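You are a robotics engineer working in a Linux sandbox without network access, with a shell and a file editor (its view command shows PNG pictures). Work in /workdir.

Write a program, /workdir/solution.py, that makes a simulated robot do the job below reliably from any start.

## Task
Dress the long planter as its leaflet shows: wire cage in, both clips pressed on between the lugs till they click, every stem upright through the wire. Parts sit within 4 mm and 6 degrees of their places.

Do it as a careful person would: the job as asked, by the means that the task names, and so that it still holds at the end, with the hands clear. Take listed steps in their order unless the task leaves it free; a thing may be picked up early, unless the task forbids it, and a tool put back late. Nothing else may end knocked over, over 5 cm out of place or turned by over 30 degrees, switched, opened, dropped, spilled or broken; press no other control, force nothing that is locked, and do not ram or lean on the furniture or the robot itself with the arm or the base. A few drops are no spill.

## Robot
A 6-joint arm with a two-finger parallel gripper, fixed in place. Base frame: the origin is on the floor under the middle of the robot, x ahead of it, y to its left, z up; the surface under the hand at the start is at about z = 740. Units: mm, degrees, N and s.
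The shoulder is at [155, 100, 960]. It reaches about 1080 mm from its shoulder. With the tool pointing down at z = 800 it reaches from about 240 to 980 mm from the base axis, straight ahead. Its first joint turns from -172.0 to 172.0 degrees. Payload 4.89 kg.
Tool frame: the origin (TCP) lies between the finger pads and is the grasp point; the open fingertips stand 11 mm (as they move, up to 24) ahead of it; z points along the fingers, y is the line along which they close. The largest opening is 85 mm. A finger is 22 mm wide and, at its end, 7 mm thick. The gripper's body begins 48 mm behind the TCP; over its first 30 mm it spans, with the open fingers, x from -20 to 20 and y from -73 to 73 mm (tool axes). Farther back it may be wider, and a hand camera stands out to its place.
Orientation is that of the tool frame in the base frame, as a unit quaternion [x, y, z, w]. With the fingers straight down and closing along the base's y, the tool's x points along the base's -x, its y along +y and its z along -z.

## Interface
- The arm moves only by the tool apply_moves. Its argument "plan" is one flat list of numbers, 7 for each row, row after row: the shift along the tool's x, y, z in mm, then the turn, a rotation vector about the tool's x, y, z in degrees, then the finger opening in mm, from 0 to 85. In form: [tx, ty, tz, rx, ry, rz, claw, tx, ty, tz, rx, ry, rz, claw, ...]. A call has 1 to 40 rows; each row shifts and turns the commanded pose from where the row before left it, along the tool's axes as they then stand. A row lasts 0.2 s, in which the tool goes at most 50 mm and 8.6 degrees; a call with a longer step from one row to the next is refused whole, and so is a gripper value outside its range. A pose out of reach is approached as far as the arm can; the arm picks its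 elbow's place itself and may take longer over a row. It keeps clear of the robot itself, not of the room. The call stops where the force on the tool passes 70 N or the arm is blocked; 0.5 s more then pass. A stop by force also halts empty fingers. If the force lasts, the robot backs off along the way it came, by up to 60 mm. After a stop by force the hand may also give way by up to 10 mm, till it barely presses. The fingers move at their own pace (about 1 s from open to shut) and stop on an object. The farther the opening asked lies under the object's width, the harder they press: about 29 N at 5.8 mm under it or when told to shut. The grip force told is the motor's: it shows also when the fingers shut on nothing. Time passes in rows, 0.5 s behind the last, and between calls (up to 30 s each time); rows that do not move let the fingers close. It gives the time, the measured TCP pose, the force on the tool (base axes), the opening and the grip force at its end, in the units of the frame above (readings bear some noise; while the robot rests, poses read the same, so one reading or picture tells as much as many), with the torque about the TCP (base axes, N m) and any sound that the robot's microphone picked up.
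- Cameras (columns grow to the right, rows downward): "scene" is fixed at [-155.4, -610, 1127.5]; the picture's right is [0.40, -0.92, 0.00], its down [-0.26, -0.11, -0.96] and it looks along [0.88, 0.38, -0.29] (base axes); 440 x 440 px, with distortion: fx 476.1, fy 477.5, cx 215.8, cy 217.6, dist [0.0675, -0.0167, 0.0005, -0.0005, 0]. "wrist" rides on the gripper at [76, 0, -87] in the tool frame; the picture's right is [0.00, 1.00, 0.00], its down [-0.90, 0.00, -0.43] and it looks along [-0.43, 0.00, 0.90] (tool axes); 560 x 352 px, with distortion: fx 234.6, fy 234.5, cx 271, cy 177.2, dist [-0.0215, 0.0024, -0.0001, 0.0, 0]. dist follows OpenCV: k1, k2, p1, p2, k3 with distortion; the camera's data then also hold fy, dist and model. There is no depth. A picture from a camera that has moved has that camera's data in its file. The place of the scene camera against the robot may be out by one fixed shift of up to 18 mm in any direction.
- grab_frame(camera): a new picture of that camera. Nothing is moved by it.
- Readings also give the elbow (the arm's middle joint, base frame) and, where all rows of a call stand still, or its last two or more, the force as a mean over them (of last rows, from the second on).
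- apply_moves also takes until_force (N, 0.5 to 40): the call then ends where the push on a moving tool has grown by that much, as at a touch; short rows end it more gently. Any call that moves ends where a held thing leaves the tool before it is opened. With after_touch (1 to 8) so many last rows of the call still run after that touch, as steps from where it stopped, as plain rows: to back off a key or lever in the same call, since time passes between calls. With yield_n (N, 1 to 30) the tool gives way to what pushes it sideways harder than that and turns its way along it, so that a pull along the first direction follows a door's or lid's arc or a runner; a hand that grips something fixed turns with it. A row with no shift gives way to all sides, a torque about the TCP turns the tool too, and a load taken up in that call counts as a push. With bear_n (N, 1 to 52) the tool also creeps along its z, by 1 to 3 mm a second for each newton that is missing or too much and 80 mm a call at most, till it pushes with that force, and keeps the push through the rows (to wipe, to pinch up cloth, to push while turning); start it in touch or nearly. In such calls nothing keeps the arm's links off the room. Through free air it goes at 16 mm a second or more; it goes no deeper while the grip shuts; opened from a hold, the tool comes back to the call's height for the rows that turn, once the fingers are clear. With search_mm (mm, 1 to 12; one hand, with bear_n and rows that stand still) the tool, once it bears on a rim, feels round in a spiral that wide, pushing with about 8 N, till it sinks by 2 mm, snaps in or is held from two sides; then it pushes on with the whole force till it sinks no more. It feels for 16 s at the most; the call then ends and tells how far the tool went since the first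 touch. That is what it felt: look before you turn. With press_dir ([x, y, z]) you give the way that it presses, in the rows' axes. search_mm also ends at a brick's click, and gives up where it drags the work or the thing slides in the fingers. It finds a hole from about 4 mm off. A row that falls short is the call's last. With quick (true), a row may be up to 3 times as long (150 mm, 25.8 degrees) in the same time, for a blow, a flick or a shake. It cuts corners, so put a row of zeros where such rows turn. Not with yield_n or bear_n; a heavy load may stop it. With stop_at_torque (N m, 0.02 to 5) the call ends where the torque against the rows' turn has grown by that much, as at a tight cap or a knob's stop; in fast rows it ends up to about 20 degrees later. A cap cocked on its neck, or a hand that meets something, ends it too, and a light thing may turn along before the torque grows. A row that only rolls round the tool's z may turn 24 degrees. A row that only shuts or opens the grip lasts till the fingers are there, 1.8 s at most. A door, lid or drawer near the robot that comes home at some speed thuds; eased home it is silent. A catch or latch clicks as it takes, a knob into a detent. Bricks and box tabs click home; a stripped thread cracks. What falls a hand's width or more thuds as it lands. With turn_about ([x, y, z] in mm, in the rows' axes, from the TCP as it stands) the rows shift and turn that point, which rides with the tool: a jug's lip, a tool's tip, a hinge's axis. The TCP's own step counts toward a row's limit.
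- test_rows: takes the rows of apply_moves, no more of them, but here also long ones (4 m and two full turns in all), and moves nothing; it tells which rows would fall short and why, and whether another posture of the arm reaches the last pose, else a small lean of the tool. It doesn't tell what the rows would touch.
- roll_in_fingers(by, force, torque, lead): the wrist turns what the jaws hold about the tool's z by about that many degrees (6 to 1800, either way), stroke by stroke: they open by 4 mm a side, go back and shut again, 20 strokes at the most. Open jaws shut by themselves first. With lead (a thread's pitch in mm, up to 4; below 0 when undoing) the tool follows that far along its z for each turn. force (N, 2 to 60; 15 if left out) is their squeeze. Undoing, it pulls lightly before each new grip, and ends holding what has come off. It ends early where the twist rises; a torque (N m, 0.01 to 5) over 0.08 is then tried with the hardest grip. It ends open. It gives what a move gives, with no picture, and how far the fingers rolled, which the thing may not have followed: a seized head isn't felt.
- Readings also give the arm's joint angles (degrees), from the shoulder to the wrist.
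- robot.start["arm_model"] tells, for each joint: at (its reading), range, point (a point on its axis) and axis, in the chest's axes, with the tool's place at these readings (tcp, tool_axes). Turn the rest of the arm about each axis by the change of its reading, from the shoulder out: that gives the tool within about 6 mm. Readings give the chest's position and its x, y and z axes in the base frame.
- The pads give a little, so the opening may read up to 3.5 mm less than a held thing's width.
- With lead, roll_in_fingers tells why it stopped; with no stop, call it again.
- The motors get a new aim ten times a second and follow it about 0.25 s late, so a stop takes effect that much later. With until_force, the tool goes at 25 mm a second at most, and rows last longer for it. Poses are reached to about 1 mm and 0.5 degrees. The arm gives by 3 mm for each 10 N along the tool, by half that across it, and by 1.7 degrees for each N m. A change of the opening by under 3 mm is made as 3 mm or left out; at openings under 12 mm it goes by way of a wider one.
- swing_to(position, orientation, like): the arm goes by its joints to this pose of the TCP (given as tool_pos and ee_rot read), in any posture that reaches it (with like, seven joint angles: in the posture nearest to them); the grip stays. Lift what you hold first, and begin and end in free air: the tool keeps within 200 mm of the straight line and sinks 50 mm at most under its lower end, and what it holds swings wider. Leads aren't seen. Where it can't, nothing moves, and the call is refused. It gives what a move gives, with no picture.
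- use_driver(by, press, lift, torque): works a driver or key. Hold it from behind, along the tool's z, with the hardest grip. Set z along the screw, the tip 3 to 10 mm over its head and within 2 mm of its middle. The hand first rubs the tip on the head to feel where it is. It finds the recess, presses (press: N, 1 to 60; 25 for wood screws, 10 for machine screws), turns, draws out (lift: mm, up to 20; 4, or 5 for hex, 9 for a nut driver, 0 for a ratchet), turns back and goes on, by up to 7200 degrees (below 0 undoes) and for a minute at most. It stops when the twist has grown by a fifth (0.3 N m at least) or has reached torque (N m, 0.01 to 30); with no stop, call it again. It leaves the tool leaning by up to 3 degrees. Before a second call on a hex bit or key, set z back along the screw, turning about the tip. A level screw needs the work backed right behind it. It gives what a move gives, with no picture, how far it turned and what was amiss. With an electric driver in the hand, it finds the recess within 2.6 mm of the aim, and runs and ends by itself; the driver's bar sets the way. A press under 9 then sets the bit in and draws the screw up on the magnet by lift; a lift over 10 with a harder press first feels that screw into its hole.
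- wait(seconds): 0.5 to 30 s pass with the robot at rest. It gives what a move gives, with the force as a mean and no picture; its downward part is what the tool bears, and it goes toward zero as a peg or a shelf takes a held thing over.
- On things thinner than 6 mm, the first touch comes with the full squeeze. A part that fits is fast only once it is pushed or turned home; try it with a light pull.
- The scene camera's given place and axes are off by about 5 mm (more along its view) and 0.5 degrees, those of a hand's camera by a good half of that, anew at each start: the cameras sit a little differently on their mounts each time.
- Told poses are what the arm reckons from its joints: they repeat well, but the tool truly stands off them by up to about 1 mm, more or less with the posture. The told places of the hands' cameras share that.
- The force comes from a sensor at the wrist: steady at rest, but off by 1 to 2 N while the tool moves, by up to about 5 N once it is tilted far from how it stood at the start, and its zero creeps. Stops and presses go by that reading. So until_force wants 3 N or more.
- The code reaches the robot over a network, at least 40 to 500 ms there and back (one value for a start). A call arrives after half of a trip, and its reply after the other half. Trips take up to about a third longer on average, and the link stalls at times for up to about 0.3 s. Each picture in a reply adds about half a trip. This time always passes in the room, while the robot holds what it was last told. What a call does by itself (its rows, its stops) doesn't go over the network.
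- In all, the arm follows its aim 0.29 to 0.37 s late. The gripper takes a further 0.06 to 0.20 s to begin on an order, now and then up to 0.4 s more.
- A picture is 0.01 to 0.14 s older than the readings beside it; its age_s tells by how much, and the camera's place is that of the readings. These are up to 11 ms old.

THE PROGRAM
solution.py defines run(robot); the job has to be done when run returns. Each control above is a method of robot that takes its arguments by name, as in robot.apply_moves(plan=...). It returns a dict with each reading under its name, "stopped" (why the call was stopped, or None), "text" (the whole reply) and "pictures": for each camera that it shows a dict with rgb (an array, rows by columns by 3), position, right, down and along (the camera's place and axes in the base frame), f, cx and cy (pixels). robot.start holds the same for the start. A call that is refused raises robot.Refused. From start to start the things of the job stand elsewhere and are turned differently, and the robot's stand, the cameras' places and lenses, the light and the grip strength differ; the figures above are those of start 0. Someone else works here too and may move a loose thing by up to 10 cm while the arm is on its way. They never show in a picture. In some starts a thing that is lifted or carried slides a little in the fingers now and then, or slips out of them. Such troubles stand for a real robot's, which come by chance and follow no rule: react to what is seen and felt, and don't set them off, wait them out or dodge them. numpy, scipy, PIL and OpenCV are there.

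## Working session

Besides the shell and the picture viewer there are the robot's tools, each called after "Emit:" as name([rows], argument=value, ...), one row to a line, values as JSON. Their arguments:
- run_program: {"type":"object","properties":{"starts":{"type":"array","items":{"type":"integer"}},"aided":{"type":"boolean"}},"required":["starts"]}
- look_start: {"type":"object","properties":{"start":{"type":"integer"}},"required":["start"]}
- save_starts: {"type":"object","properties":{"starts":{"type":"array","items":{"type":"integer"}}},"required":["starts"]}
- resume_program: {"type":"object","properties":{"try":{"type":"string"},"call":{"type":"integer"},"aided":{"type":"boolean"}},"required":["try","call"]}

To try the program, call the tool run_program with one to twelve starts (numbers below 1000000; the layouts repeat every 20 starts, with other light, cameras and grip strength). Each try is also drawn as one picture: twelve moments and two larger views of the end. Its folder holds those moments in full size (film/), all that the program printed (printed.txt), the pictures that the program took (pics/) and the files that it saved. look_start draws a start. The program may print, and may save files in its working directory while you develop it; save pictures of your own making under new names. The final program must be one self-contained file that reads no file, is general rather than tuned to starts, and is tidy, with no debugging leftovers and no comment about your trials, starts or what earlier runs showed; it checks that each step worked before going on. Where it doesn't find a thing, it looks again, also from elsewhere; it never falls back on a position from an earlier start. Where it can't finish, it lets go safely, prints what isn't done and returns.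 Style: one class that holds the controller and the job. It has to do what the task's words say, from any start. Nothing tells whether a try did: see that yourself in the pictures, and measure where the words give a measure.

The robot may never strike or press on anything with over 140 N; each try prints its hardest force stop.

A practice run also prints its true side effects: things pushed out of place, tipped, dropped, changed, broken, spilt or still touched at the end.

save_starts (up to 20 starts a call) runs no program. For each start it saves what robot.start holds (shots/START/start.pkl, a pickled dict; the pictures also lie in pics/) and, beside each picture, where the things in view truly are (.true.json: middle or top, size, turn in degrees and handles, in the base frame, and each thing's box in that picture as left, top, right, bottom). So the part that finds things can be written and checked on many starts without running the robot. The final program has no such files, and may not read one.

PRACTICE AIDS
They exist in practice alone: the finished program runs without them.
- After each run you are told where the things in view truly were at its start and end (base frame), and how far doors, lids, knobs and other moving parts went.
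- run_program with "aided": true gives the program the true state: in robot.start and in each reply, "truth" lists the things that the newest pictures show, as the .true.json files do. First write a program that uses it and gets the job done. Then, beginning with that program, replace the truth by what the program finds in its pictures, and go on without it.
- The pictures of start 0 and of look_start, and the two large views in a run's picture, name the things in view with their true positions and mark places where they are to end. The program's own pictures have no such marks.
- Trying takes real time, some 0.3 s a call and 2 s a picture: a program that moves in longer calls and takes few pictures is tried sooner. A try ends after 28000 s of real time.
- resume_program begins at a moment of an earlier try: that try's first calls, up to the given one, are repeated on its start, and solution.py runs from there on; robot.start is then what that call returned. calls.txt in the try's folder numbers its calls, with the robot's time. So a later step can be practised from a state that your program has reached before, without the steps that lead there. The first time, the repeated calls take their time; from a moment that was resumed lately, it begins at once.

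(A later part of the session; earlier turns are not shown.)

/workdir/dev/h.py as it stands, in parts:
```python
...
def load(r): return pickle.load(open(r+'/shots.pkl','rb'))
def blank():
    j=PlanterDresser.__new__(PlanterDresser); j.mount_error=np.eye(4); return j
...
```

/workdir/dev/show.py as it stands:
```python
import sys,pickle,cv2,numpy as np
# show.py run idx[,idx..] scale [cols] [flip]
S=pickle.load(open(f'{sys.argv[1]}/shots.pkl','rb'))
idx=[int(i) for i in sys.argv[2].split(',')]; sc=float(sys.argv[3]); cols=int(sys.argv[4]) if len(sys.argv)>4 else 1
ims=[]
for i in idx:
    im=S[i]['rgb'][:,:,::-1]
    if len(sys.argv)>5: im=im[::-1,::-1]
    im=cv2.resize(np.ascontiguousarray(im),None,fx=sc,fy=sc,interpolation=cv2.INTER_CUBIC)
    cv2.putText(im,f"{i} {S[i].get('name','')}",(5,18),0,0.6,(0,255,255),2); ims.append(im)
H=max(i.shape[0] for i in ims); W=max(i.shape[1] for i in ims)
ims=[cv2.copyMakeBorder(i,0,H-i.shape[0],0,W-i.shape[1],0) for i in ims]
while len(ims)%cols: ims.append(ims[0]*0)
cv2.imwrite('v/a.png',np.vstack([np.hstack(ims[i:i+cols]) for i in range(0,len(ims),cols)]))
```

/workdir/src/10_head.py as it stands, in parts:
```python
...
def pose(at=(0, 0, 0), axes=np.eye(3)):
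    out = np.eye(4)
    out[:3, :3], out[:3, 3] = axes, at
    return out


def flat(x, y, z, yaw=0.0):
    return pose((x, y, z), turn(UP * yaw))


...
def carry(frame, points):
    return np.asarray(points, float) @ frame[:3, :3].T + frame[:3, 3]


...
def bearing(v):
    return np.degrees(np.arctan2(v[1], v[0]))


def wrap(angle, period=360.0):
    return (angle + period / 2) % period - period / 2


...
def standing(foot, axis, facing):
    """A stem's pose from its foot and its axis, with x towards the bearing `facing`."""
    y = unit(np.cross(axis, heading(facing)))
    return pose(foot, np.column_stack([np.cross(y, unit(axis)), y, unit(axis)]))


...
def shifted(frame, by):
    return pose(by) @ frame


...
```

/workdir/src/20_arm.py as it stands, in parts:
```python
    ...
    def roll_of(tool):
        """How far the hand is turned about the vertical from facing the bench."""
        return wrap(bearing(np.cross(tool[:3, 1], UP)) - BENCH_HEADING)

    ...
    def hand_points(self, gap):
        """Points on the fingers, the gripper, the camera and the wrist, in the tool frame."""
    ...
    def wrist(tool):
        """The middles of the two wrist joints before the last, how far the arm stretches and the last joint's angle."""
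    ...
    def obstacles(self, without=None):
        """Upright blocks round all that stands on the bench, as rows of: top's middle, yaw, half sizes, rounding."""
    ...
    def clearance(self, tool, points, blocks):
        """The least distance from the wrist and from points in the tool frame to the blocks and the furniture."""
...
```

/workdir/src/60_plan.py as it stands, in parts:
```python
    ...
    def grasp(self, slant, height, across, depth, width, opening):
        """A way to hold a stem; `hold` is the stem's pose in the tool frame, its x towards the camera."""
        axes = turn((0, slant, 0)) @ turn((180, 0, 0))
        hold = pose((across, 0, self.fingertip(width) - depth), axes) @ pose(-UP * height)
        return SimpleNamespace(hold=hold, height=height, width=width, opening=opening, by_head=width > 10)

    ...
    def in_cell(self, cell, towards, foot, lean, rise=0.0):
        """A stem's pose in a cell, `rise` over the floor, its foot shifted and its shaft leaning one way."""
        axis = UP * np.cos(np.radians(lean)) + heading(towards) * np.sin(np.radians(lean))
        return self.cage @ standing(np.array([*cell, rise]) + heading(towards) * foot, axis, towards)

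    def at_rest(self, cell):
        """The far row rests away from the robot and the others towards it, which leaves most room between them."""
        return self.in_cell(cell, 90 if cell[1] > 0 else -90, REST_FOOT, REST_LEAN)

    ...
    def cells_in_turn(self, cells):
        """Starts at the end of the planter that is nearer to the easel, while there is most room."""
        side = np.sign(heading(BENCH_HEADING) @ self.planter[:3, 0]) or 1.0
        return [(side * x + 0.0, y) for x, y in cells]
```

```bash
cd /workdir; cat src/30_camera.py src/40_parts.py
```

```text
    # ------------------------------------------------------------------ pictures

    def make_view(self, picture):
        """A wrist picture with its camera's told pose; rows that the fingers may hide are left out."""
        left, _, right = np.linalg.svd(np.array([picture["right"], picture["down"], picture["along"]]).T)
        return SimpleNamespace(
            log=np.log(picture["rgb"].astype(np.float32) + 12), told=pose(picture["position"], left @ right),
            focal=np.array([picture["f"], picture["fy"]]), centre=np.array([picture["cx"], picture["cy"]]),
            dist=picture["dist"], last_row=picture["cy"] + 0.13 * picture["fy"], layers={})

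    def camera(self, view):
        return view.told @ self.mount_error

    def project(self, view, points):
        """Pixels of points in the base frame, and the pixels per mm at each of them."""
        local = carry(inv(self.camera(view)), points)
        depth = np.maximum(local[..., 2:], 1.0)
        xy = np.clip(local[..., :2] / depth, -2, 2)
        r2 = (xy ** 2).sum(-1, keepdims=True)
        pixels = xy * (1 + view.dist[0] * r2 + view.dist[1] * r2 ** 2) * view.focal + view.centre
        return pixels, view.focal[0] / depth

    @staticmethod
    def in_sight(view, pixels, margin=2):
        x, y = pixels[..., 0], pixels[..., 1]
        return (x > margin) & (x < view.log.shape[1] - 1 - margin) & (y > margin) & (y < view.last_row - margin)

    def clear_of_fingers(self, view, points):
        return np.clip((view.last_row - self.project(view, points)[0][..., 1]) / 10, 0, 1)

    @staticmethod
    def sample(view, layer, blur, pixels):
        if (layer, blur) not in view.layers:
            smooth = cv2.GaussianBlur(LAYERS[layer](*np.moveaxis(view.log, 2, 0)), (0, 0), blur)
            view.layers[layer, blur] = cv2.resize(smooth, None, fx=3, fy=3, interpolation=cv2.INTER_CUBIC)
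        index = np.moveaxis(pixels[..., ::-1], -1, 0) * 3 + 1
        return ndimage.map_coordinates(view.layers[layer, blur], index, order=1, mode="nearest")

    def across(self, view, layer, blur, points, tangents, reach):
        """A layer's values on lines and `reach` pixels to their left and right, as seen from above."""
        pixels = self.project(view, points)[0]
        way = self.project(view, points + tangents)[0] - pixels
        side = way[..., ::-1] * (1, -1) / (np.linalg.norm(way, axis=-1, keepdims=True) + 1e-9) * reach
        return self.sample(view, layer, blur, np.stack([pixels + side, pixels, pixels - side]))

    @staticmethod
    def climb(score, steps, rounds=30):
        """The numbers near zero at which the score is highest; `steps` gives their sizes."""
        axes = np.diag(np.asarray(steps, float))

        def slope(x):
            return np.array([score(x @ axes - 0.2 * axis) - score(x @ axes + 0.2 * axis) for axis in axes]) / 0.4

        best = optimize.minimize(lambda x: -score(x @ axes), np.zeros(len(axes)), jac=slope, method="SLSQP",
                                 bounds=[(-15, 15)] * len(axes), options={"maxiter": rounds, "ftol": 1e-3})
        return best.x @ axes

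    def search_outline(self, view, layer, half, z, contrast, count=1):
        """The best places for a level rectangle at height z, as (score, pose) pairs.

        `contrast` rates the values inside, on and outside one of its sides.
        """
        cell, reach, size = 2.0, 3, 200
        grid = np.dstack([*np.mgrid[-size:size + 1, -size:size + 1] * cell, np.zeros((2 * size + 1,) * 2)])
        middle = BENCH @ flat(np.mean(BENCH_X), np.mean(BENCH_Y), z)
        pixels = self.project(view, carry(middle, grid))[0]
        plan = np.float32([self.sample(view, layer, 0.8, pixels), self.in_sight(view, pixels),
                           self.on_bench(carry(middle, grid))]).transpose(1, 2, 0)
        found = []
        for yaw in range(0, 180, 3):
            turned = cv2.warpAffine(plan, cv2.getRotationMatrix2D((size, size), -yaw, 1), plan.shape[:2])
            top, seen, allowed = turned.transpose(2, 0, 1)
            sides = []
            for axis in (0, 1):
                for sign in (1, -1):
                    rating = contrast(np.roll(top, sign * reach, axis), top, np.roll(top, -sign * reach, axis)) * seen
                    rating = ndimage.uniform_filter1d(rating, round(1.8 * half[1 - axis] / cell), 1 - axis)
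                    sides.append(np.roll(rating, -sign * round(half[axis] / cell), axis))
            ends, flanks = sides[0] + sides[1], sides[2] + sides[3] + 2 * np.minimum(sides[2], sides[3])
            score = (ends + flanks) / 6 * allowed
            for _ in range(count):
                row, column = np.unravel_index(score.argmax(), score.shape)
                found.append((score[row, column],
                              middle @ flat(0, 0, BENCH_Z - z, yaw) @ pose(grid[row, column])))
                cv2.circle(score, (int(column), int(row)), round(half[0] / cell), 0, -1)
        best = []
        for score, frame in sorted(found, key=lambda item: -item[0]):
            if all(np.linalg.norm((frame - other)[:3, 3]) > half[0] for _, other in best):
                best.append((score, frame))
        return best[:count]

    @staticmethod
    def on_bench(points):
        x, y, _ = np.moveaxis(carry(inv(BENCH), points), -1, 0)
        return (x > BENCH_X[0]) & (x < BENCH_X[1]) & (y > BENCH_Y[0]) & (y < BENCH_Y[1])

    def snap(self):
        return self.make_view(self.robot.grab_frame(camera="wrist")["pictures"]["wrist"])

    def viewpoint(self, target, yaw, slant, distance=200.0):
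        """A tool pose from which the camera, facing `yaw`, sees the target `slant` off the vertical."""
        ray = heading(yaw) * np.sin(np.radians(slant)) - UP * np.cos(np.radians(slant))
        tool = pointing_down((0, 0, 0), yaw, slant - 14)
        tool = shifted(tool, target - ray * distance - carry(tool, CAMERA_AT))
        return shifted(tool, ray / ray[2] * (self.raised(tool) - tool)[2, 3])

    def look(self, target, yaw, slant, distance=200.0):
        self.travel(self.viewpoint(target, yaw, slant, distance))
        return self.snap()

    def overviews(self):
        """Pictures of the whole bench, each from elsewhere."""
        middle = carry(BENCH, (np.mean(BENCH_X) - 20, np.mean(BENCH_Y), BENCH_Z))
        for yaw, slant in ((0, 12), (0, 25), (35, 12), (-35, 12)):
            yield self.look(middle, BENCH_HEADING + yaw, slant, 560)

    # ------------------------------------------------------------------ cage, planter and clips

    @staticmethod
    def cage_wires():
        """The cage's stout frame and the mesh of its top deck, as points and tangents."""
        low, top = CAGE_DECKS
        frame = rectangle(CAGE_HALF, low) + rectangle(CAGE_HALF, top)
        for side in (-1, 1):
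            frame += [((side * x, y, low), (side * x, y, top)) for x in CAGE_POSTS for y in (-CAGE_HALF[1], CAGE_HALF[1])]
            frame += [((side * HANDLE_X, -11, HANDLE_TOP), (side * HANDLE_X, 11, HANDLE_TOP))]
        radius = CAGE_PITCH / 3 ** 0.5
        mesh = []
        for row in range(-4, 5):
            for column in range(-9, 9):
                cell = np.array([(column + row % 2 / 2) * CAGE_PITCH, row * 1.5 * radius, top])
                mesh += [(cell + radius * heading(a), cell + radius * heading(a + 60)) for a in (-30, 30, 90)]
        points, tangents = along_lines(mesh, 4.0)
        inside = (np.abs(points[:, :2]) < np.array(CAGE_HALF) - 4).all(1)
        return [np.vstack([stout, fine[inside]]) for stout, fine in zip(along_lines(frame, 4.0), (points, tangents))]

    def cage_match(self, views, frame, blur):
        """How well the pictures show the cage's wires at this pose, from 0 to 1."""
        points, tangents = carry(frame, self.wires[0]), self.wires[1] @ frame[:3, :3].T
        total = 0.0
        for view in views:
            left, on, right = self.across(view, "wire", blur, points, tangents, 1.5 + 1.5 * blur)
            total += np.mean(np.tanh((on - (left + right) / 2) * 6) * self.clear_of_fingers(view, points))
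        return total / len(views)

    def fit_flat(self, match, views, frame, reach=0, swing=0):
        """Slides and turns a part about the vertical till it matches the pictures best.

        With `reach` and `swing`, all places that many mm and degrees round the given one are tried first.
        """
        shifts = np.arange(-reach, reach + 1, 2)
        trials = [frame @ flat(x, y, 0, yaw) for x in shifts for y in shifts for yaw in np.arange(-swing, swing + 1, 1.5)]
        frame = max(trials, key=lambda trial: match(views, trial, 1.2))
        for blur in (1.2, 0.7):
            step = self.climb(lambda s: 100 * match(views, frame @ flat(s[0], s[1], 0, s[2]), blur), (1, 1, 0.5))
            frame = frame @ flat(step[0], step[1], 0, step[2])
        return frame, match(views, frame, 0.7)

    def calibrate(self, views, frame):
        """Finds how the camera truly sits on the hand, from views of the cage from several sides."""
        self.mount_error = np.eye(4)
        frame = self.fit_flat(self.cage_match, views[:1], frame, 10, 3)[0]
        rows, places = [], []
        for view in views:
            place = self.fit_flat(self.cage_match, [view], frame, 16)[0][:3, 3]
            ray = place + UP * CAGE_DECKS[1] - view.told[:3, 3]
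            shift = view.told[:3, :3] - np.outer(ray / ray[2], view.told[2, :3])
            rows.append(np.c_[-shift[:2], np.eye(2)])
            places.append(place[:2])
        guess = np.linalg.lstsq(np.vstack(rows + [0.2 * np.eye(3, 5)]), np.r_[np.ravel(places), 0, 0, 0], rcond=None)[0]
        frame = pose((*guess[3:], BENCH_Z), frame[:3, :3])
        state = np.r_[guess[:3], np.zeros(7)]
        spread = np.array([3, 3, 4, 0.5, 0.5, 0.5, 99, 99, 0.5, 99])

        def score(values, blur):
            self.mount_error = nudge(values[:6])
            return 100 * self.cage_match(views, frame @ flat(*values[6:]), blur) - 0.05 * np.sum((values / spread) ** 2)

        for blur in (1.2, 0.7):
            state = state + self.climb(lambda s: score(state + s, blur), (1, 1, 1, 0.25, 0.25, 0.25, 1, 1, 1, 0.5), 60)
        self.mount_error = nudge(state[:6])
        return frame @ flat(*state[6:])

    def planter_match(self, views, frame, blur):
        """How well the pictures show the planter's bright rim and dark lugs at this pose."""
        rim, rim_way = along_lines(rectangle(PLANTER_HALF, PLANTER_RIM, PLANTER_CORNER), 4.0)
        lugs, lug_way = along_lines([((sx * x, sy * (LUGS_Y - 1.5), PLANTER_RIM - 1), (sx * x, sy * (LUGS_Y + 1.5), PLANTER_RIM - 1))
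                                     for x in LUGS_X for sx in (-1, 1) for sy in (-1, 1)], 1.5)
        inward = np.cross(UP, rim_way) * PLANTER_WALL / 2
        total = 0.0
        for view in views:
            for edge, sign in ((rim + inward, -1), (rim - inward, 1)):
                left, _, right = self.across(view, "grey", blur, carry(frame, edge), rim_way @ frame[:3, :3].T, blur)
                rise = np.tanh(sign * (left - right) * 5)
                total += np.mean(np.maximum(rise, -0.3 * rise) * self.clear_of_fingers(view, carry(frame, edge))) / 3
            left, on, right = self.across(view, "grey", blur, carry(frame, lugs), lug_way @ frame[:3, :3].T, 2.5 + blur)
            total += np.mean(np.tanh((left + right) / 2 - on) * self.clear_of_fingers(view, carry(frame, lugs))) / 3
        return total / len(views)

    def clip_match(self, views, frame, blur):
        """How well pictures from above show the dark outline of a clip at this pose."""
        points, tangents = along_lines(rectangle(CLIP_HALF, CLIP_BAR - 1, 1.0), 2.0)
        weights = np.where(np.abs(tangents[:, 1]) > 0.5, 3.0, np.abs(points[:, 0]) > 20)
        total = 0.0
        for view in views:
            inside, _, outside = self.across(view, "red", blur, carry(frame, points), tangents @ frame[:3, :3].T, blur)
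            contrast = (np.exp(outside) - np.exp(inside)) / np.median(np.exp(outside))
            total += np.average(np.tanh(contrast * 2), weights=weights)
        return total / len(views)
```

```bash
cd /workdir; cat src/50_stems.py src/60_plan.py; cat dev/h.py; cat dev/t11.py; cat dev/t12.py
```

```text
    # ------------------------------------------------------------------ finding stems

    def shaft_rating(self, view, points, tangent, blur):
        """How much the picture looks like the middle of a shaft at these points, from 0 to 1."""
        pixels, scale = self.project(view, points)
        left, on, right = self.across(view, "shaft", blur, points, tangent, scale * (STEM_RADIUS + 1) + blur)
        rating = np.tanh(np.maximum(on - (left + right) / 2 - 0.3 * np.abs(left - right), 0) * 3)
        return rating * self.in_sight(view, pixels)

    def fit_shaft(self, views, stem, low, high, blurs=(2.0, 1.0)):
        """Shifts and tilts a standing stem till its shaft matches between two heights over the foot."""
        heights = np.arange(low, high, 2.0)[:, None] * UP
        middle = pose(UP * (low + high) / 2)

        def moved(s):
            return stem @ middle @ nudge([s[0], s[1], 0, s[2], s[3], 0]) @ inv(middle)

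        def ratings(trial, blur):
            return [self.shaft_rating(view, carry(trial, heights), trial[:3, 2], blur).mean() for view in views]

        for blur in blurs:
            stem = moved(self.climb(lambda s: 100 * np.mean(ratings(moved(s), blur)) - 0.01 * s @ s, (1, 1, 1.5, 1.5)))
        return stem, np.array(ratings(stem, blurs[-1]))

    def shaft_candidates(self, views, middle, reach):
        """Places round `middle` where all pictures show an upright shaft over the stand's top."""
        cell = 2.0
        grid = np.mgrid[-reach:reach:cell, -reach:reach:cell].transpose(1, 2, 0) + middle[:2]
        votes = np.zeros((len(views),) + grid.shape[:2])
        for vote, view in zip(votes, views):
            for height in range(50, 110, 6):
                points = np.dstack([grid, np.full(vote.shape, BENCH_Z + STAND_FLOOR + height)])
                vote += self.shaft_rating(view, points, UP, 1.5) / 10
        score = np.sqrt(votes).mean(0) ** 2
        peaks = (score == ndimage.maximum_filter(score, 7)) & (score > 0.06)
        return [flat(*place, BENCH_Z + STAND_FLOOR) for place in grid[peaks][np.argsort(-score[peaks])][:25]]

    def head_rating(self, view, stem, kind):
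        """The share of the place of this kind's head that has its colour, or None if it is out of sight."""
        (low, _), (high, _) = HEADS[kind][0], HEADS[kind][-1]
        spots = [(0, 0, 0)] + [radius * heading(a) for radius in (5, 10) for a in range(0, 360, 45)]
        pixels = self.project(view, carry(stem, np.array(spots) + UP * (low + high) / 2))[0]
        if not self.in_sight(view, pixels).all():
            return None
        wire, yellow, grey = (self.sample(view, layer, 1.0, pixels) for layer in ("wire", "yellow", "grey"))
        red, green = -wire, 0.6 * wire + 0.4 * yellow
        return np.mean({
            "dahlia": (red > 0.35) & (red < 1.2) & (yellow < 0.17),
            "orange": (red > 0.65) & (yellow > 0.1),
            "sprig": (green > 0.06) & (red < 0.02),
            "white": 0.8 * ((green < 0.08) & (red < 0.25) & (grey > np.median(view.log) - 0.4)),
            "red": (red > 0.85) & (yellow < 0.15),
        }[kind])

    def name_stem(self, views, stem):
        """The kind whose head the pictures show on this shaft, and how surely."""
        votes = {}
        for kind in HEADS:
            ratings = [rating for view in views if (rating := self.head_rating(view, stem, kind)) is not None]
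            votes[kind] = np.mean(np.sqrt(ratings)) ** 2 if len(ratings) > 1 else 0.0
        kind = max(votes, key=votes.get)
        return kind, votes[kind]

    def stems_in(self, views, middle):
        """The stems that stand round `middle` outside the planter."""
        found = []
        for place in self.shaft_candidates(views, middle, 200):
            stem, _ = self.fit_shaft(views, place, STAND_TOP, 108)
            kind, _ = self.name_stem(views, stem)
            stem, ratings = self.fit_shaft(views, stem, STAND_TOP, HEADS[kind][0][0] - 8, (1.0,))
            kind, sureness = self.name_stem(views, stem)
            shaft = np.mean(np.sqrt(ratings)) ** 2 * (2.5 if kind == "sprig" else 1)
            if shaft > 0.18 and sureness > 0.45 and tilt(stem) < 9 and not self.over_planter(stem[:3, 3]):
                found.append(SimpleNamespace(kind=kind, pose=stem, score=shaft * sureness))
        return found

    def over_planter(self, point):
        return (np.abs(carry(inv(self.planter), point)[:2]) < PLANTER_HALF).all()

    def visible(self, eye, points):
        """Which points no head and no part of the planter hides from the eye."""
        def at(z):
            part = np.maximum((z - points[:, 2:]) / (eye[2] - points[:, 2:]), 0)
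            return points + part * (eye - points), part[:, 0] > 0

        clear = np.ones(len(points), bool)
        for stem in self.waiting + list(self.planted.values()):
            for height, radius in HEADS[stem.kind]:
                ring = carry(stem.pose, UP * height)
                crossing, below = at(ring[2])
                clear &= ~below | (np.linalg.norm(crossing - ring, axis=1) > radius + 3)
        crossing, below = at(self.planter[2, 3] + PLANTER_RIM)
        x, y, _ = np.abs(carry(inv(self.planter), crossing)).T
        inside = (x < CLIP_X - CLIP_HALF[1] - 3) & (y < PLANTER_HALF[1] - 4)
        beyond = (x > PLANTER_HALF[0] + 4) | (y > PLANTER_HALF[1] + 4)
        return clear & (~below | (inside if self.over_planter(points[0]) else beyond))

    def viewpoints_for(self, stem, low, count):
        """Tool poses whose pictures together tell most about a shaft from the height `low` up."""
        heights = np.arange(low, HEADS[stem.kind][0][0], 4.0)
        points = carry(stem.pose, heights[:, None] * UP)
        options = []
        for roll in range(-150, 151, 15):
            for slant in (22, 34, 46):
                tool = self.viewpoint(points.mean(0), BENCH_HEADING + roll, slant)
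                if self.in_reach(tool) and self.clearance(tool, self.hand_points(85), []) > 20:
                    eye = carry(tool, CAMERA_AT)
                    side = heading(BENCH_HEADING + roll + 90)[:2]
                    rows = np.array([np.r_[side, side * (height - 60) / 50] for height in heights])[self.visible(eye, points)]
                    weight = np.sin(np.radians(slant)) * (250 / np.linalg.norm(eye - points.mean(0))) ** 2
                    options.append((tool, rows.T @ rows * weight * (1 - abs(roll) / 900)))

        def worth(chosen):
            return np.linalg.det(sum(told for _, told in chosen) + 0.01 * np.eye(4))

        chosen = list(max(itertools.combinations(options, 2), key=worth))
        while len(chosen) < count:
            unused = [option for option in options if not any(option is other for other in chosen)]
            chosen.append(max(unused, key=lambda option: worth(chosen + [option])))
        return sorted((tool for tool, _ in chosen), key=lambda tool: abs(self.roll_of(tool) - self.roll_of(self.tool)))

    def measure_stem(self, stem, low, count=2):
        """Looks at a standing stem from several sides and updates its pose. Tells whether it is there."""
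        views = []
        for tool in self.viewpoints_for(stem, low, count):
            self.travel(tool)
            views.append(self.snap())
        fitted, ratings = self.fit_shaft(views, stem.pose, low, HEADS[stem.kind][0][0] - 4)
        there = ratings.min() > (0.06 if stem.kind == "sprig" else 0.12) and tilt(fitted) < 15
        if there:
            stem.pose = fitted
        return there, views

    # ------------------------------------------------------------------ choosing grasps

    def grasp(self, slant, height, across, depth, width, opening):
        """A way to hold a stem; `hold` is the stem's pose in the tool frame, its x towards the camera."""
        axes = turn((0, slant, 0)) @ turn((180, 0, 0))
        hold = pose((across, 0, self.fingertip(width) - depth), axes) @ pose(-UP * height)
        return SimpleNamespace(hold=hold, height=height, width=width, opening=opening, by_head=width > 10)

    def approach(self, stem_pose, grasp, opening, blocks):
        """The room that the hand has, and the side it comes from, at the best way to a stem that stands so."""
        hand = self.hand_points(opening)
        swept = np.vstack([self.hand_points(grasp.width)] + [hand - UP * back for back in np.linspace(0, BACK_OFF, 3)])

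        def rate(side):
            tool = standing(stem_pose[:3, 3], stem_pose[:3, 2], side) @ inv(grasp.hold)
            if not (self.in_reach(tool) and self.in_reach(shifted(tool @ pose(-UP * BACK_OFF), UP * 130))):
                return -99.0, -99.0, side
            room = self.clearance(tool, swept, blocks)
            return min(room, 10) + 0.1 * min(room, 20) - abs(self.roll_of(tool)) / 150, room, side

        rough = sorted(map(rate, range(0, 360, 12)))[-3:]
        return max(rough + [rate(side + step) for _, _, side in rough for step in (-6, -3, 3, 6)])[1:]

    def in_cell(self, cell, towards, foot, lean, rise=0.0):
        """A stem's pose in a cell, `rise` over the floor, its foot shifted and its shaft leaning one way."""
        axis = UP * np.cos(np.radians(lean)) + heading(towards) * np.sin(np.radians(lean))
        return self.cage @ standing(np.array([*cell, rise]) + heading(towards) * foot, axis, towards)

    def at_rest(self, cell):
        """The far row rests away from the robot and the others towards it, which leaves most room between them."""
        return self.in_cell(cell, 90 if cell[1] > 0 else -90, REST_FOOT, REST_LEAN)

    def choose(self, kind, cell):
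        """The stem and the grasp that leave most room at the stand and in the planter."""
        grasps = [self.grasp(*numbers) for numbers in GRASPS[kind]]
        in_planter = [self.approach(self.at_rest(cell), grasp, grasp.width + LET_GO, self.obstacles())[0] for grasp in grasps]
        options = []
        for stem in self.waiting:
            if stem.kind == kind:
                at_stand = [self.approach(stem.pose, grasp, grasp.opening, self.obstacles(stem))[0] for grasp in grasps]
                # Stems that can be taken by the shaft are kept for the tight places that follow.
                spare = max([room for room, grasp in zip(at_stand, grasps) if not grasp.by_head], default=0)
                for rank, (grasp, rooms) in enumerate(zip(grasps, zip(at_stand, in_planter))):
                    worth = min(*rooms, 7) + 0.02 * np.minimum(rooms, 20).sum() - 0.3 * rank
                    options.append((worth - grasp.by_head * np.clip(spare, -10, 20) / 40, stem, grasp, rooms))
        return max(options, key=lambda option: option[0])[1:]

    def cells_in_turn(self, cells):
        """Starts at the end of the planter that is nearer to the easel, while there is most room."""
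        side = np.sign(heading(BENCH_HEADING) @ self.planter[:3, 0]) or 1.0
        return [(side * x + 0.0, y) for x, y in cells]

import sys,glob,pickle,time,os
sys.path.insert(0,'/workdir/dev')
src=''.join(open(f).read() for f in sorted(glob.glob('/workdir/src/*.py')))
exec(compile(src,'sol','exec'),globals())
np.set_printoptions(suppress=True,precision=2,linewidth=200)
def load(r): return pickle.load(open(r+'/shots.pkl','rb'))
def blank():
    j=PlanterDresser.__new__(PlanterDresser); j.mount_error=np.eye(4); return j
def tr(p,n): return [t for t in p['truth'] if n in t['name']]
def err(F,t): return np.r_[F[:2,3]-t['centre'][:2],wrap(bearing(F[:3,0])-t['yaw'],180)]
SS=(1,2,3,4,5,6,8,9,11,13,15,19)
def draw(j,view,rgb,pts,sc=3,col=(0,0,255)):
    im=cv2.resize(np.ascontiguousarray(rgb[...,::-1]),None,fx=sc,fy=sc,interpolation=cv2.INTER_CUBIC) if rgb.shape[1]==560 else rgb
    for q in j.project(view,pts)[0].reshape(-1,2): cv2.circle(im,tuple(np.int32(((q+.5)*sc-.5)*16)),12,col,-1,cv2.LINE_AA,4)
    return im
exec(open('/workdir/dev/h.py').read())
import json
j=blank(); print(j.wrist(pointing_down((431.2,-167.2,1116.5),0)),j.wrist(pointing_down((500,-400,1116.5),20)),j.roll_of(pointing_down((500,-400,1116.5),20)))
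rng=np.random.default_rng(0)
def things(s):
    T={}
    for f in glob.glob(f'shots/{s}/pics/*.true.json'):
        d=json.load(open(f)); d=d if isinstance(d,list) else d.get('things',d)
        for t in d: T[t['name'],tuple(t['centre'])]=t
    return list(T.values())
for s in map(int,sys.argv[1].split(',')):
    T=things(s); j=blank(); j.planted={}; t0=time.time()
    p=[t for t in T if 'planter' in t['name']][0]; j.planter=flat(*p['centre'][:2],740,p['yaw']); j.cage=j.planter@pose(UP*6)
    j.waiting=[]
    for t in T:
        for k in HEADS:
            if k in t['name']:
                ax=unit(UP+.052*heading(rng.uniform(0,360))); j.waiting.append(SimpleNamespace(kind=k,pose=standing(np.array([*t['centre'][:2],745])-ax*[1,1,0]*HEADS[k][-1][0]/2,ax,0)))
    if len(j.waiting)<13: print(s,'only',len(j.waiting)); continue
    o=''
    for i,(k,cell) in enumerate([(k,c) for k,cs in LEAFLET for c in j.cells_in_turn(cs)]):
        st,g,rooms=j.choose(k,cell)
        a=j.approach(st.pose,g,g.opening,j.obstacles(st))[1]
        j.waiting=[w for w in j.waiting if w is not st]
        b=j.approach(j.at_rest(cell),g,g.width+LET_GO,j.obstacles())[1]; st.pose=j.in_cell(cell,90 if cell[1]>0 else -90,1.2,3.1); j.planted[i]=st
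        if i>4 or min(rooms)<6: o+=' %s%s%.0f:%.0f/%.0f(%d,%d)'%(k[0],'H' if g.by_head else 'S',180-tilt(g.hold),*rooms,wrap(a+45),wrap(b-p['yaw']))
    print(s,'%.0fs'%(time.time()-t0),'u%d y%d'%(carry(inv(BENCH),j.planter[:3,3])[0],p['yaw']+135),o,flush=True)
exec(open('/workdir/dev/h.py').read())
def table(u,yaw,idx,gs,sides):
    j=blank(); j.waiting=[]; j.planter=BENCH@flat(u,226,740,-90+yaw); j.cage=j.planter@pose(UP*6)
    j.planted={i:SimpleNamespace(kind=k,pose=j.in_cell(c,co,1.2,3.1)) for i,(k,c,co) in enumerate(LEAFLET[:idx])}
    k,c,co=LEAFLET[idx]; P=j.in_cell(c,co,REST_FOOT,REST_LEAN); B=j.obstacles(); print(k,c,co)
    for gn in gs:
        g=j.grasp(*gn); hand=j.hand_points(g.opening); sw=np.vstack([j.hand_points(g.width)]+[hand-UP*b for b in (0,15,30,45)]); o=''
        for side in sides:
            t=standing(P[:3,3],P[:3,2],side+bearing(j.planter[:3,0]))@inv(g.hold); X=carry(t,sw)
            f=j.clearance(X,[]); Xs=X[(carry(inv(BENCH),X)[:,0]<815)&(X[:,2]<990)]
            o+='%4d:%3.0f/%3.0f/%3.0f%s'%(side,j.clearance(Xs,B[:-11]),j.clearance(Xs,B[-11:]),f,' ' if j.in_reach(t) else 'x')
        print(' ',gn[:2],o)
if __name__=='__main__':
  for idx in (5,7,9):
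    k=LEAFLET[idx][0]; sides=range(-15,91,15) if idx!=7 else range(195,89,-15)
    table(680,0,idx,GRASPS[k]+([(15,138,0,11,35.5,44),(25,138,0,7,35.5,44)] if k=='white' else []),sides)
```

```bash
cd /workdir; ls; ls dev runs v | head -120; cat start0/pics/000_scene.true.json 2>/dev/null | head -c 1500; ls shots/0/pics
```

```text
dev
pics
runs
shots
solution.py
src
start0
v
dev:
base.py
cal.pkl
clear.py
e1.py
e2.py
e3.py
e4.py
geo.py
h.py
multi.py
show.py
t1.py
t10.py
t11.py
t12.py
t2.py
t3.py
t4.py
t5.py
t6.py
t7.py
t8.py
t9.py

runs:
002_start0
003_start7
004_start7
005_start7
006_start7
007_start7
008_start7
009_start0
010_start7
011_start1
011_start11
011_start13
011_start15
011_start19
011_start2
011_start3
011_start4
011_start5
011_start6
011_start8
011_start9
012_start7
013_start7

v:
a.png
b.png
sc0.png
sc12.png
sc18.png
sc6.png
wr0.png
wr12.png
wr18.png
wr6.png
000_scene.json
000_scene.png
000_scene.true.json
000_wrist.json
000_wrist.png
000_wrist.true.json
```

View /workdir/start0/pics/000_wrist.png

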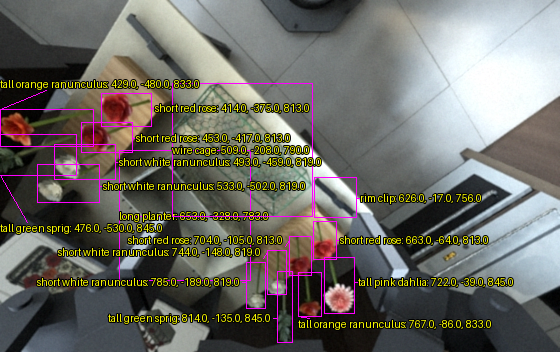

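```bash
cd /workdir; python3 dev/show.py runs/011_start4 0,6,10,14 2 2; ls runs/012_start7 runs/013_start7 runs/010_start7; cat dev/e3.py | head -80
```

```text
runs/010_start7:
calls.txt
film
film.png
pics
printed.txt
shots.pkl
solution.py

runs/012_start7:
calls.txt
film
film.png
pics
printed.txt
solution.py

runs/013_start7:
calls.txt
film
film.png
pics
printed.txt
solution.py
def run(robot):
    b=Base(robot)
    b.go([b.p[0],b.p[1],1200])
    b.go(uv(560,226,1200),tool(-45)); b.shot('over')
    C=uv(506,220,814); P=uv(679,226,827)
    for yaw,pi,d in ((-45,-15,240),(-45,25,250),(-135,-5,260),(45,-5,260),(-45,-35,260)): aim(b,C,yaw,pi,d,'cage')
    for yaw,pi,d in ((-45,-15,240),(-45,10,250),(-135,-15,270),(45,-15,270)): aim(b,P,yaw,pi,d,'planter')
    for sg,v,u in ((1,455,630),(-1,-5,660)):
        T=uv(u,v,860)
        for yaw,pi,d in ((-45+sg*90,35,280),(-45+sg*50,30,290),(-45+sg*90,-15,290),(-45+sg*10,25,300)): aim(b,T,yaw,pi,d,'rack')
        aim(b,uv(468,223+sg*214,756),-45,-15,300,'clip')
    b.dump()
```

View /workdir/v/a.png

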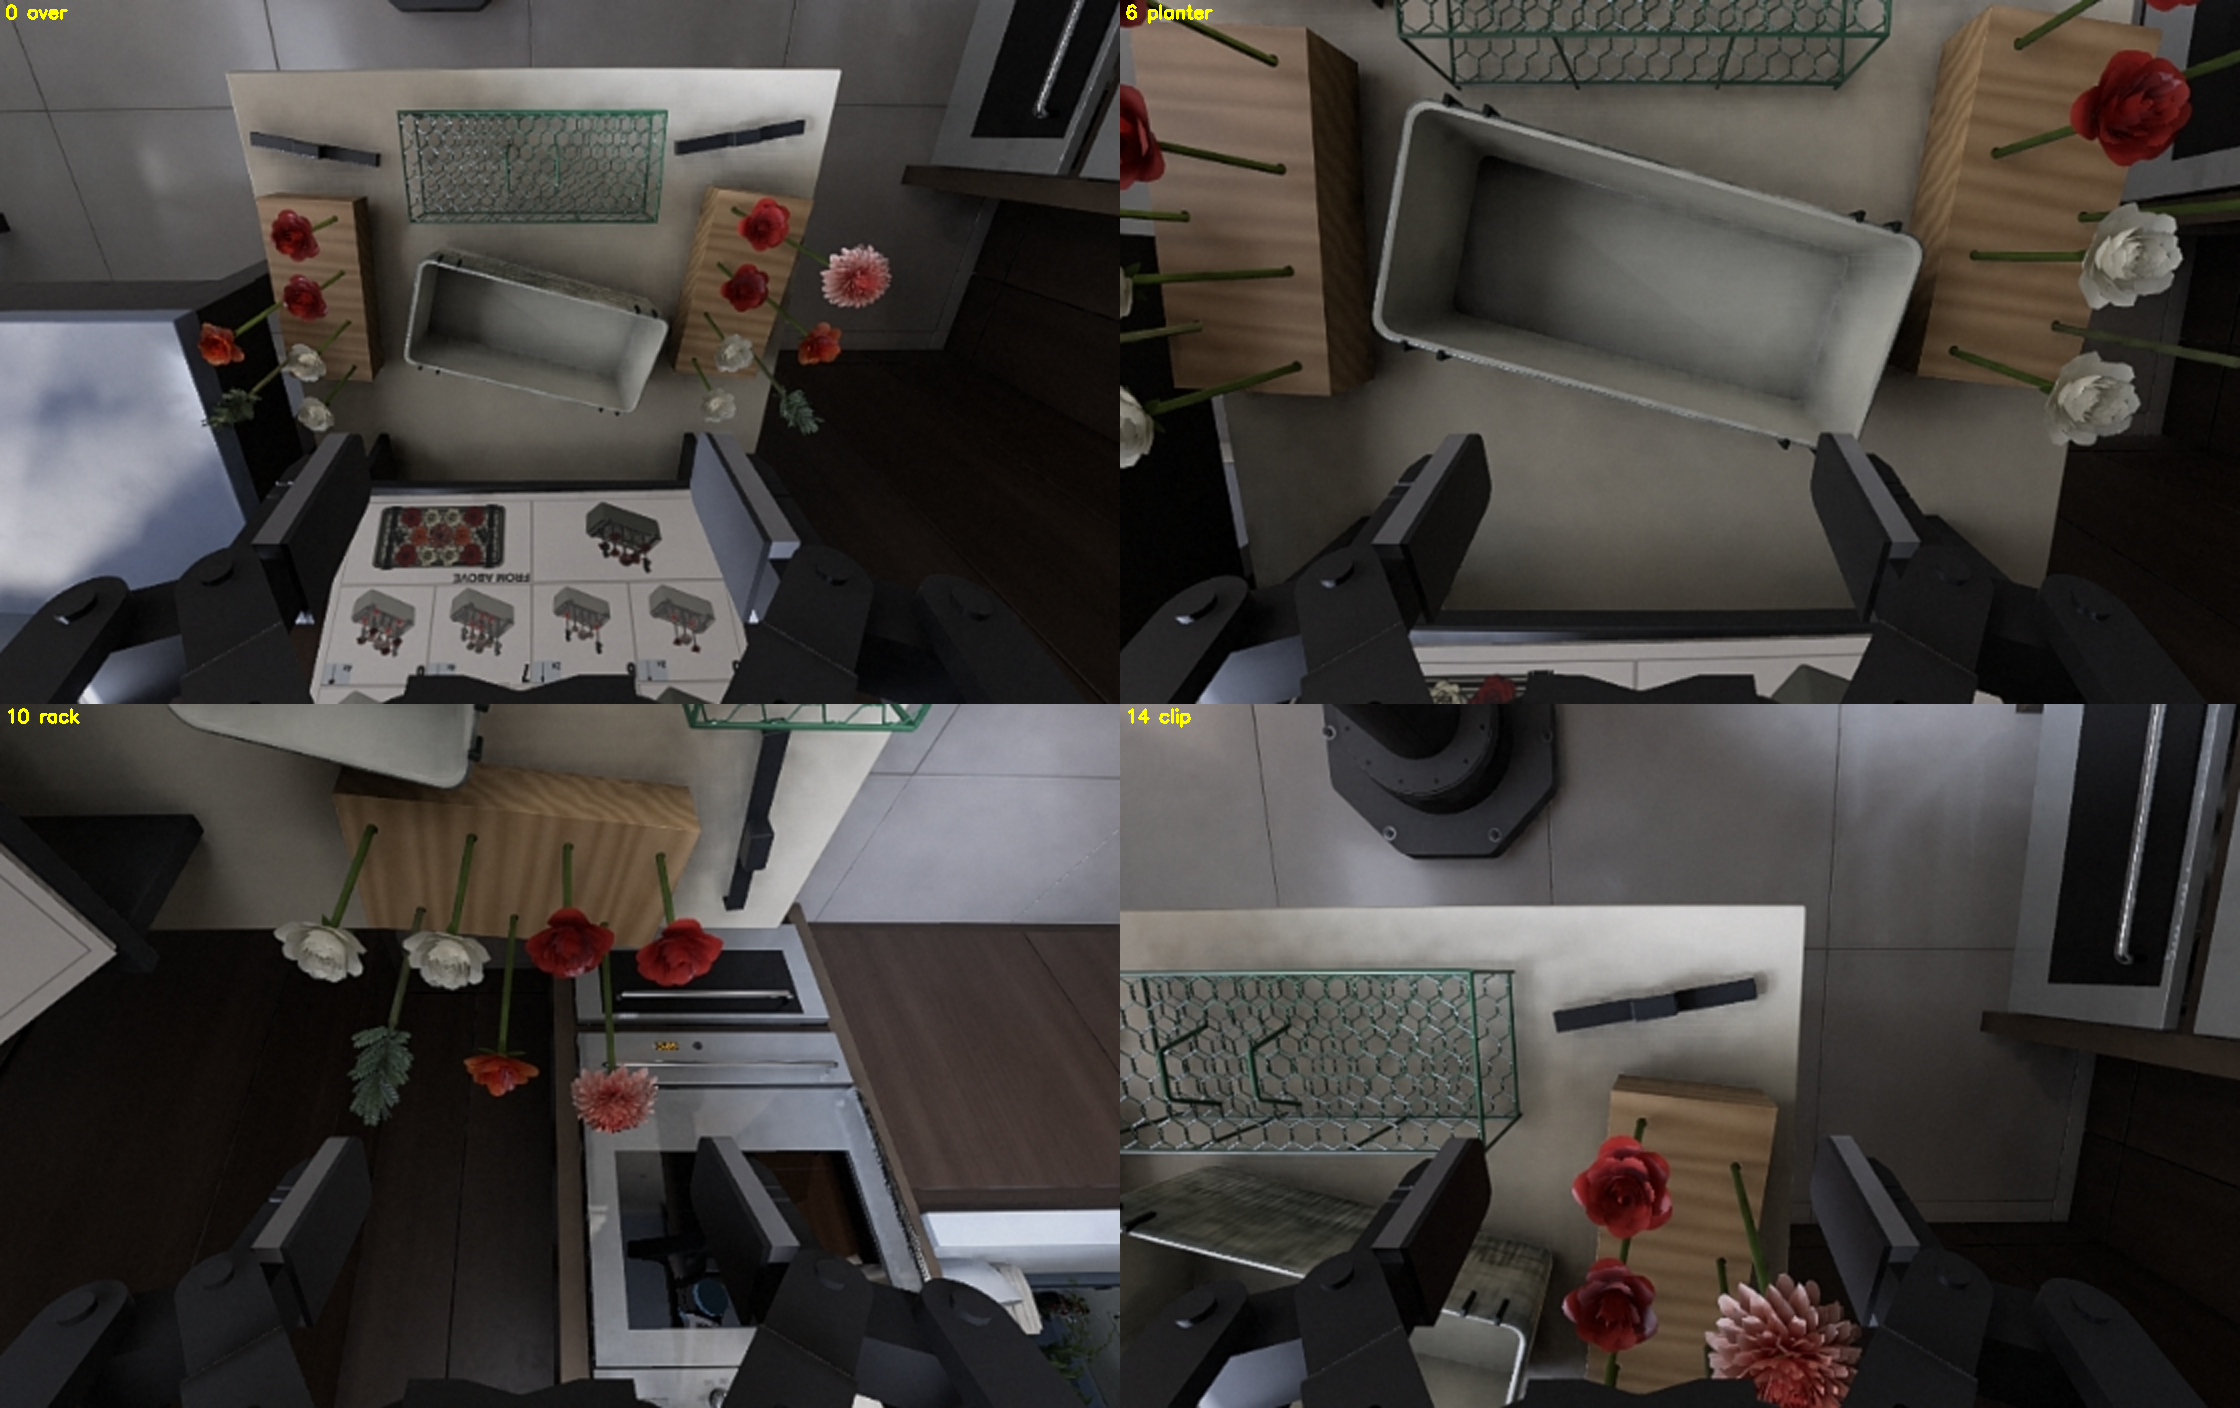

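```bash
cd /workdir; cat > dev/t12.py <<'EOF'
exec(open('/workdir/dev/h.py').read())
import json
def things(s):
    T={}
    for f in glob.glob(f'shots/{s}/pics/*.true.json'):
        d=json.load(open(f)); d=d if isinstance(d,list) else d.get('things',d)
        for t in d: T[t['name'],tuple(t['centre'])]=t
    return list(T.values())
def setup(s,idx):
    j=blank(); j.waiting=[]
    p=[t for t in things(s) if 'planter' in t['name']][0]; j.planter=flat(*p['centre'][:2],740,p['yaw']); j.cage=j.planter@pose(UP*6)
    order=[(k,c) for k,cs in LEAFLET for c in j.cells_in_turn(cs)]
    j.planted={i:SimpleNamespace(kind=k,pose=j.in_cell(c,90 if c[1]>0 else -90,1.2,3.1)) for i,(k,c) in enumerate(order[:idx])}
    return j,order[idx]
def table(s,idx,gs,sides):
    j,(k,c)=setup(s,idx)
    P=j.at_rest(c); B=j.obstacles(); print(s,k,c,'planter uv',carry(inv(BENCH),j.planter[:3,3])[:2],wrap(bearing(j.planter[:3,0])+135))
    for gn in gs:
        g=j.grasp(*gn); hand=j.hand_points(g.width+LET_GO); sw=np.vstack([j.hand_points(g.width)]+[hand-UP*b for b in (0,20,40)]); print(' ',gn[:2])
        for side in sides:
            t=standing(P[:3,3],P[:3,2],side+bearing(j.planter[:3,0]))@inv(g.hold)
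            f=j.clearance(t,sw,[]); 
            def cl(bl):
                old=EASEL_LIP
                globals()['EASEL_LIP']=(2000,861); r=j.clearance(t,sw,bl); globals()['EASEL_LIP']=old; return r
            t2=shifted(t@pose(-UP*BACK_OFF),UP*130)
            print('   %4d: stems%4.0f planter%4.0f furn%4.0f  stretch %4.0f %4.0f joint %4.0f %4.0f roll %4.0f'%(side,cl(B[:-11]),cl(B[-11:]),f,j.wrist(t)[1],j.wrist(t2)[1],j.wrist(t)[2],j.wrist(t2)[2],j.roll_of(t)))
if __name__=='__main__':
  for s in (0,4,9,14):
    table(s,9,GRASPS['red'][:1],range(130,216,8))
EOF
python3 dev/t12.py
```

```text
0 red (np.float64(-67.5), 39.0) planter uv [693.67 229.81] -14.0
  (55, 98)
    130: stems  10 planter   4 furn -84  stretch  914  976 joint -171 -171 roll -154
    138: stems  11 planter   4 furn -63  stretch  907  969 joint -167 -167 roll -146
    146: stems  12 planter   4 furn -45  stretch  897  959 joint -163 -164 roll -138
    154: stems  13 planter   4 furn -29  stretch  883  944 joint -159 -159 roll -130
    162: stems  15 planter   4 furn -11  stretch  866  925 joint -154 -155 roll -122
    170: stems   9 planter   4 furn   4  stretch  844  903 joint -148 -149 roll -114
    178: stems   2 planter   4 furn  11  stretch  819  876 joint -142 -143 roll -106
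    186: stems  -5 planter   4 furn  20  stretch  791  845 joint -134 -136 roll  -98
    194: stems -12 planter  -0 furn  29  stretch  759  811 joint -126 -128 roll  -90
    202: stems -18 planter  -0 furn  39  stretch  725  773 joint -116 -119 roll  -82
    210: stems -16 planter   0 furn  51  stretch  691  734 joint -104 -108 roll  -74
4 red (np.float64(-67.5), 39.0) planter uv [685.89 220.62] -15.0
  (55, 98)
    130: stems  10 planter   4 furn -91  stretch  904  966 joint -171 -171 roll -155
    138: stems  11 planter   4 furn -67  stretch  898  960 joint -167 -168 roll -147
    146: stems  12 planter   4 furn -51  stretch  888  950 joint -163 -164 roll -139
    154: stems  13 planter   4 furn -32  stretch  875  935 joint -159 -159 roll -131
    162: stems  15 planter   4 furn -14  stretch  857  917 joint -154 -155 roll -123
    170: stems   9 planter   4 furn   6  stretch  836  895 joint -148 -150 roll -115
    178: stems   2 planter   4 furn  16  stretch  811  868 joint -142 -144 roll -107
    186: stems  -5 planter   4 furn  25  stretch  783  838 joint -135 -137 roll  -99
    194: stems -12 planter  -0 furn  33  stretch  751  804 joint -126 -129 roll  -91
    202: stems -18 planter  -0 furn  44  stretch  718  766 joint -116 -119 roll  -83
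    210: stems -16 planter   0 furn  56  stretch  683  727 joint -105 -109 roll  -75
9 red (np.float64(-67.5), 39.0) planter uv [702.86 230.52] -11.0
  (55, 98)
    130: stems  10 planter   4 furn -76  stretch  919  981 joint -170 -170 roll -151
    138: stems  11 planter   4 furn -58  stretch  912  973 joint -166 -166 roll -143
    146: stems  12 planter   4 furn -40  stretch  900  961 joint -162 -162 roll -135
    154: stems  13 planter   4 furn -25  stretch  885  945 joint -157 -158 roll -127
    162: stems  15 planter   4 furn  -8  stretch  866  925 joint -152 -153 roll -119
    170: stems   9 planter   4 furn   2  stretch  843  901 joint -146 -147 roll -111
    178: stems   2 planter   4 furn   9  stretch  817  872 joint -139 -141 roll -103
    186: stems  -5 planter   4 furn  18  stretch  787  840 joint -132 -134 roll  -95
    194: stems -12 planter  -0 furn  27  stretch  754  805 joint -122 -125 roll  -87
    202: stems -18 planter  -0 furn  37  stretch  720  766 joint -112 -115 roll  -79
    210: stems -16 planter   0 furn  50  stretch  685  726 joint -100 -103 roll  -71
14 red (np.float64(-67.5), 39.0) planter uv [684.48 231.93] -7.0
  (55, 98)
    130: stems  10 planter   4 furn -55  stretch  897  960 joint -168 -169 roll -147
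    138: stems  11 planter   4 furn -35  stretch  888  950 joint -164 -165 roll -139
    146: stems  12 planter   4 furn -18  stretch  876  937 joint -160 -161 roll -131
    154: stems  13 planter   4 furn  -0  stretch  859  919 joint -155 -156 roll -123
    162: stems  15 planter   4 furn  16  stretch  839  898 joint -150 -151 roll -115
    170: stems   9 planter   4 furn  24  stretch  815  872 joint -144 -145 roll -107
    178: stems   2 planter   4 furn  32  stretch  787  843 joint -137 -139 roll  -99
    186: stems  -5 planter   4 furn  42  stretch  756  809 joint -129 -131 roll  -91
    194: stems -12 planter  -0 furn  53  stretch  723  773 joint -119 -122 roll  -83
    202: stems -18 planter  -0 furn  64  stretch  688  733 joint -108 -111 roll  -75
    210: stems -16 planter   0 furn  76  stretch  654  693 joint  -95  -99 roll  -67
```

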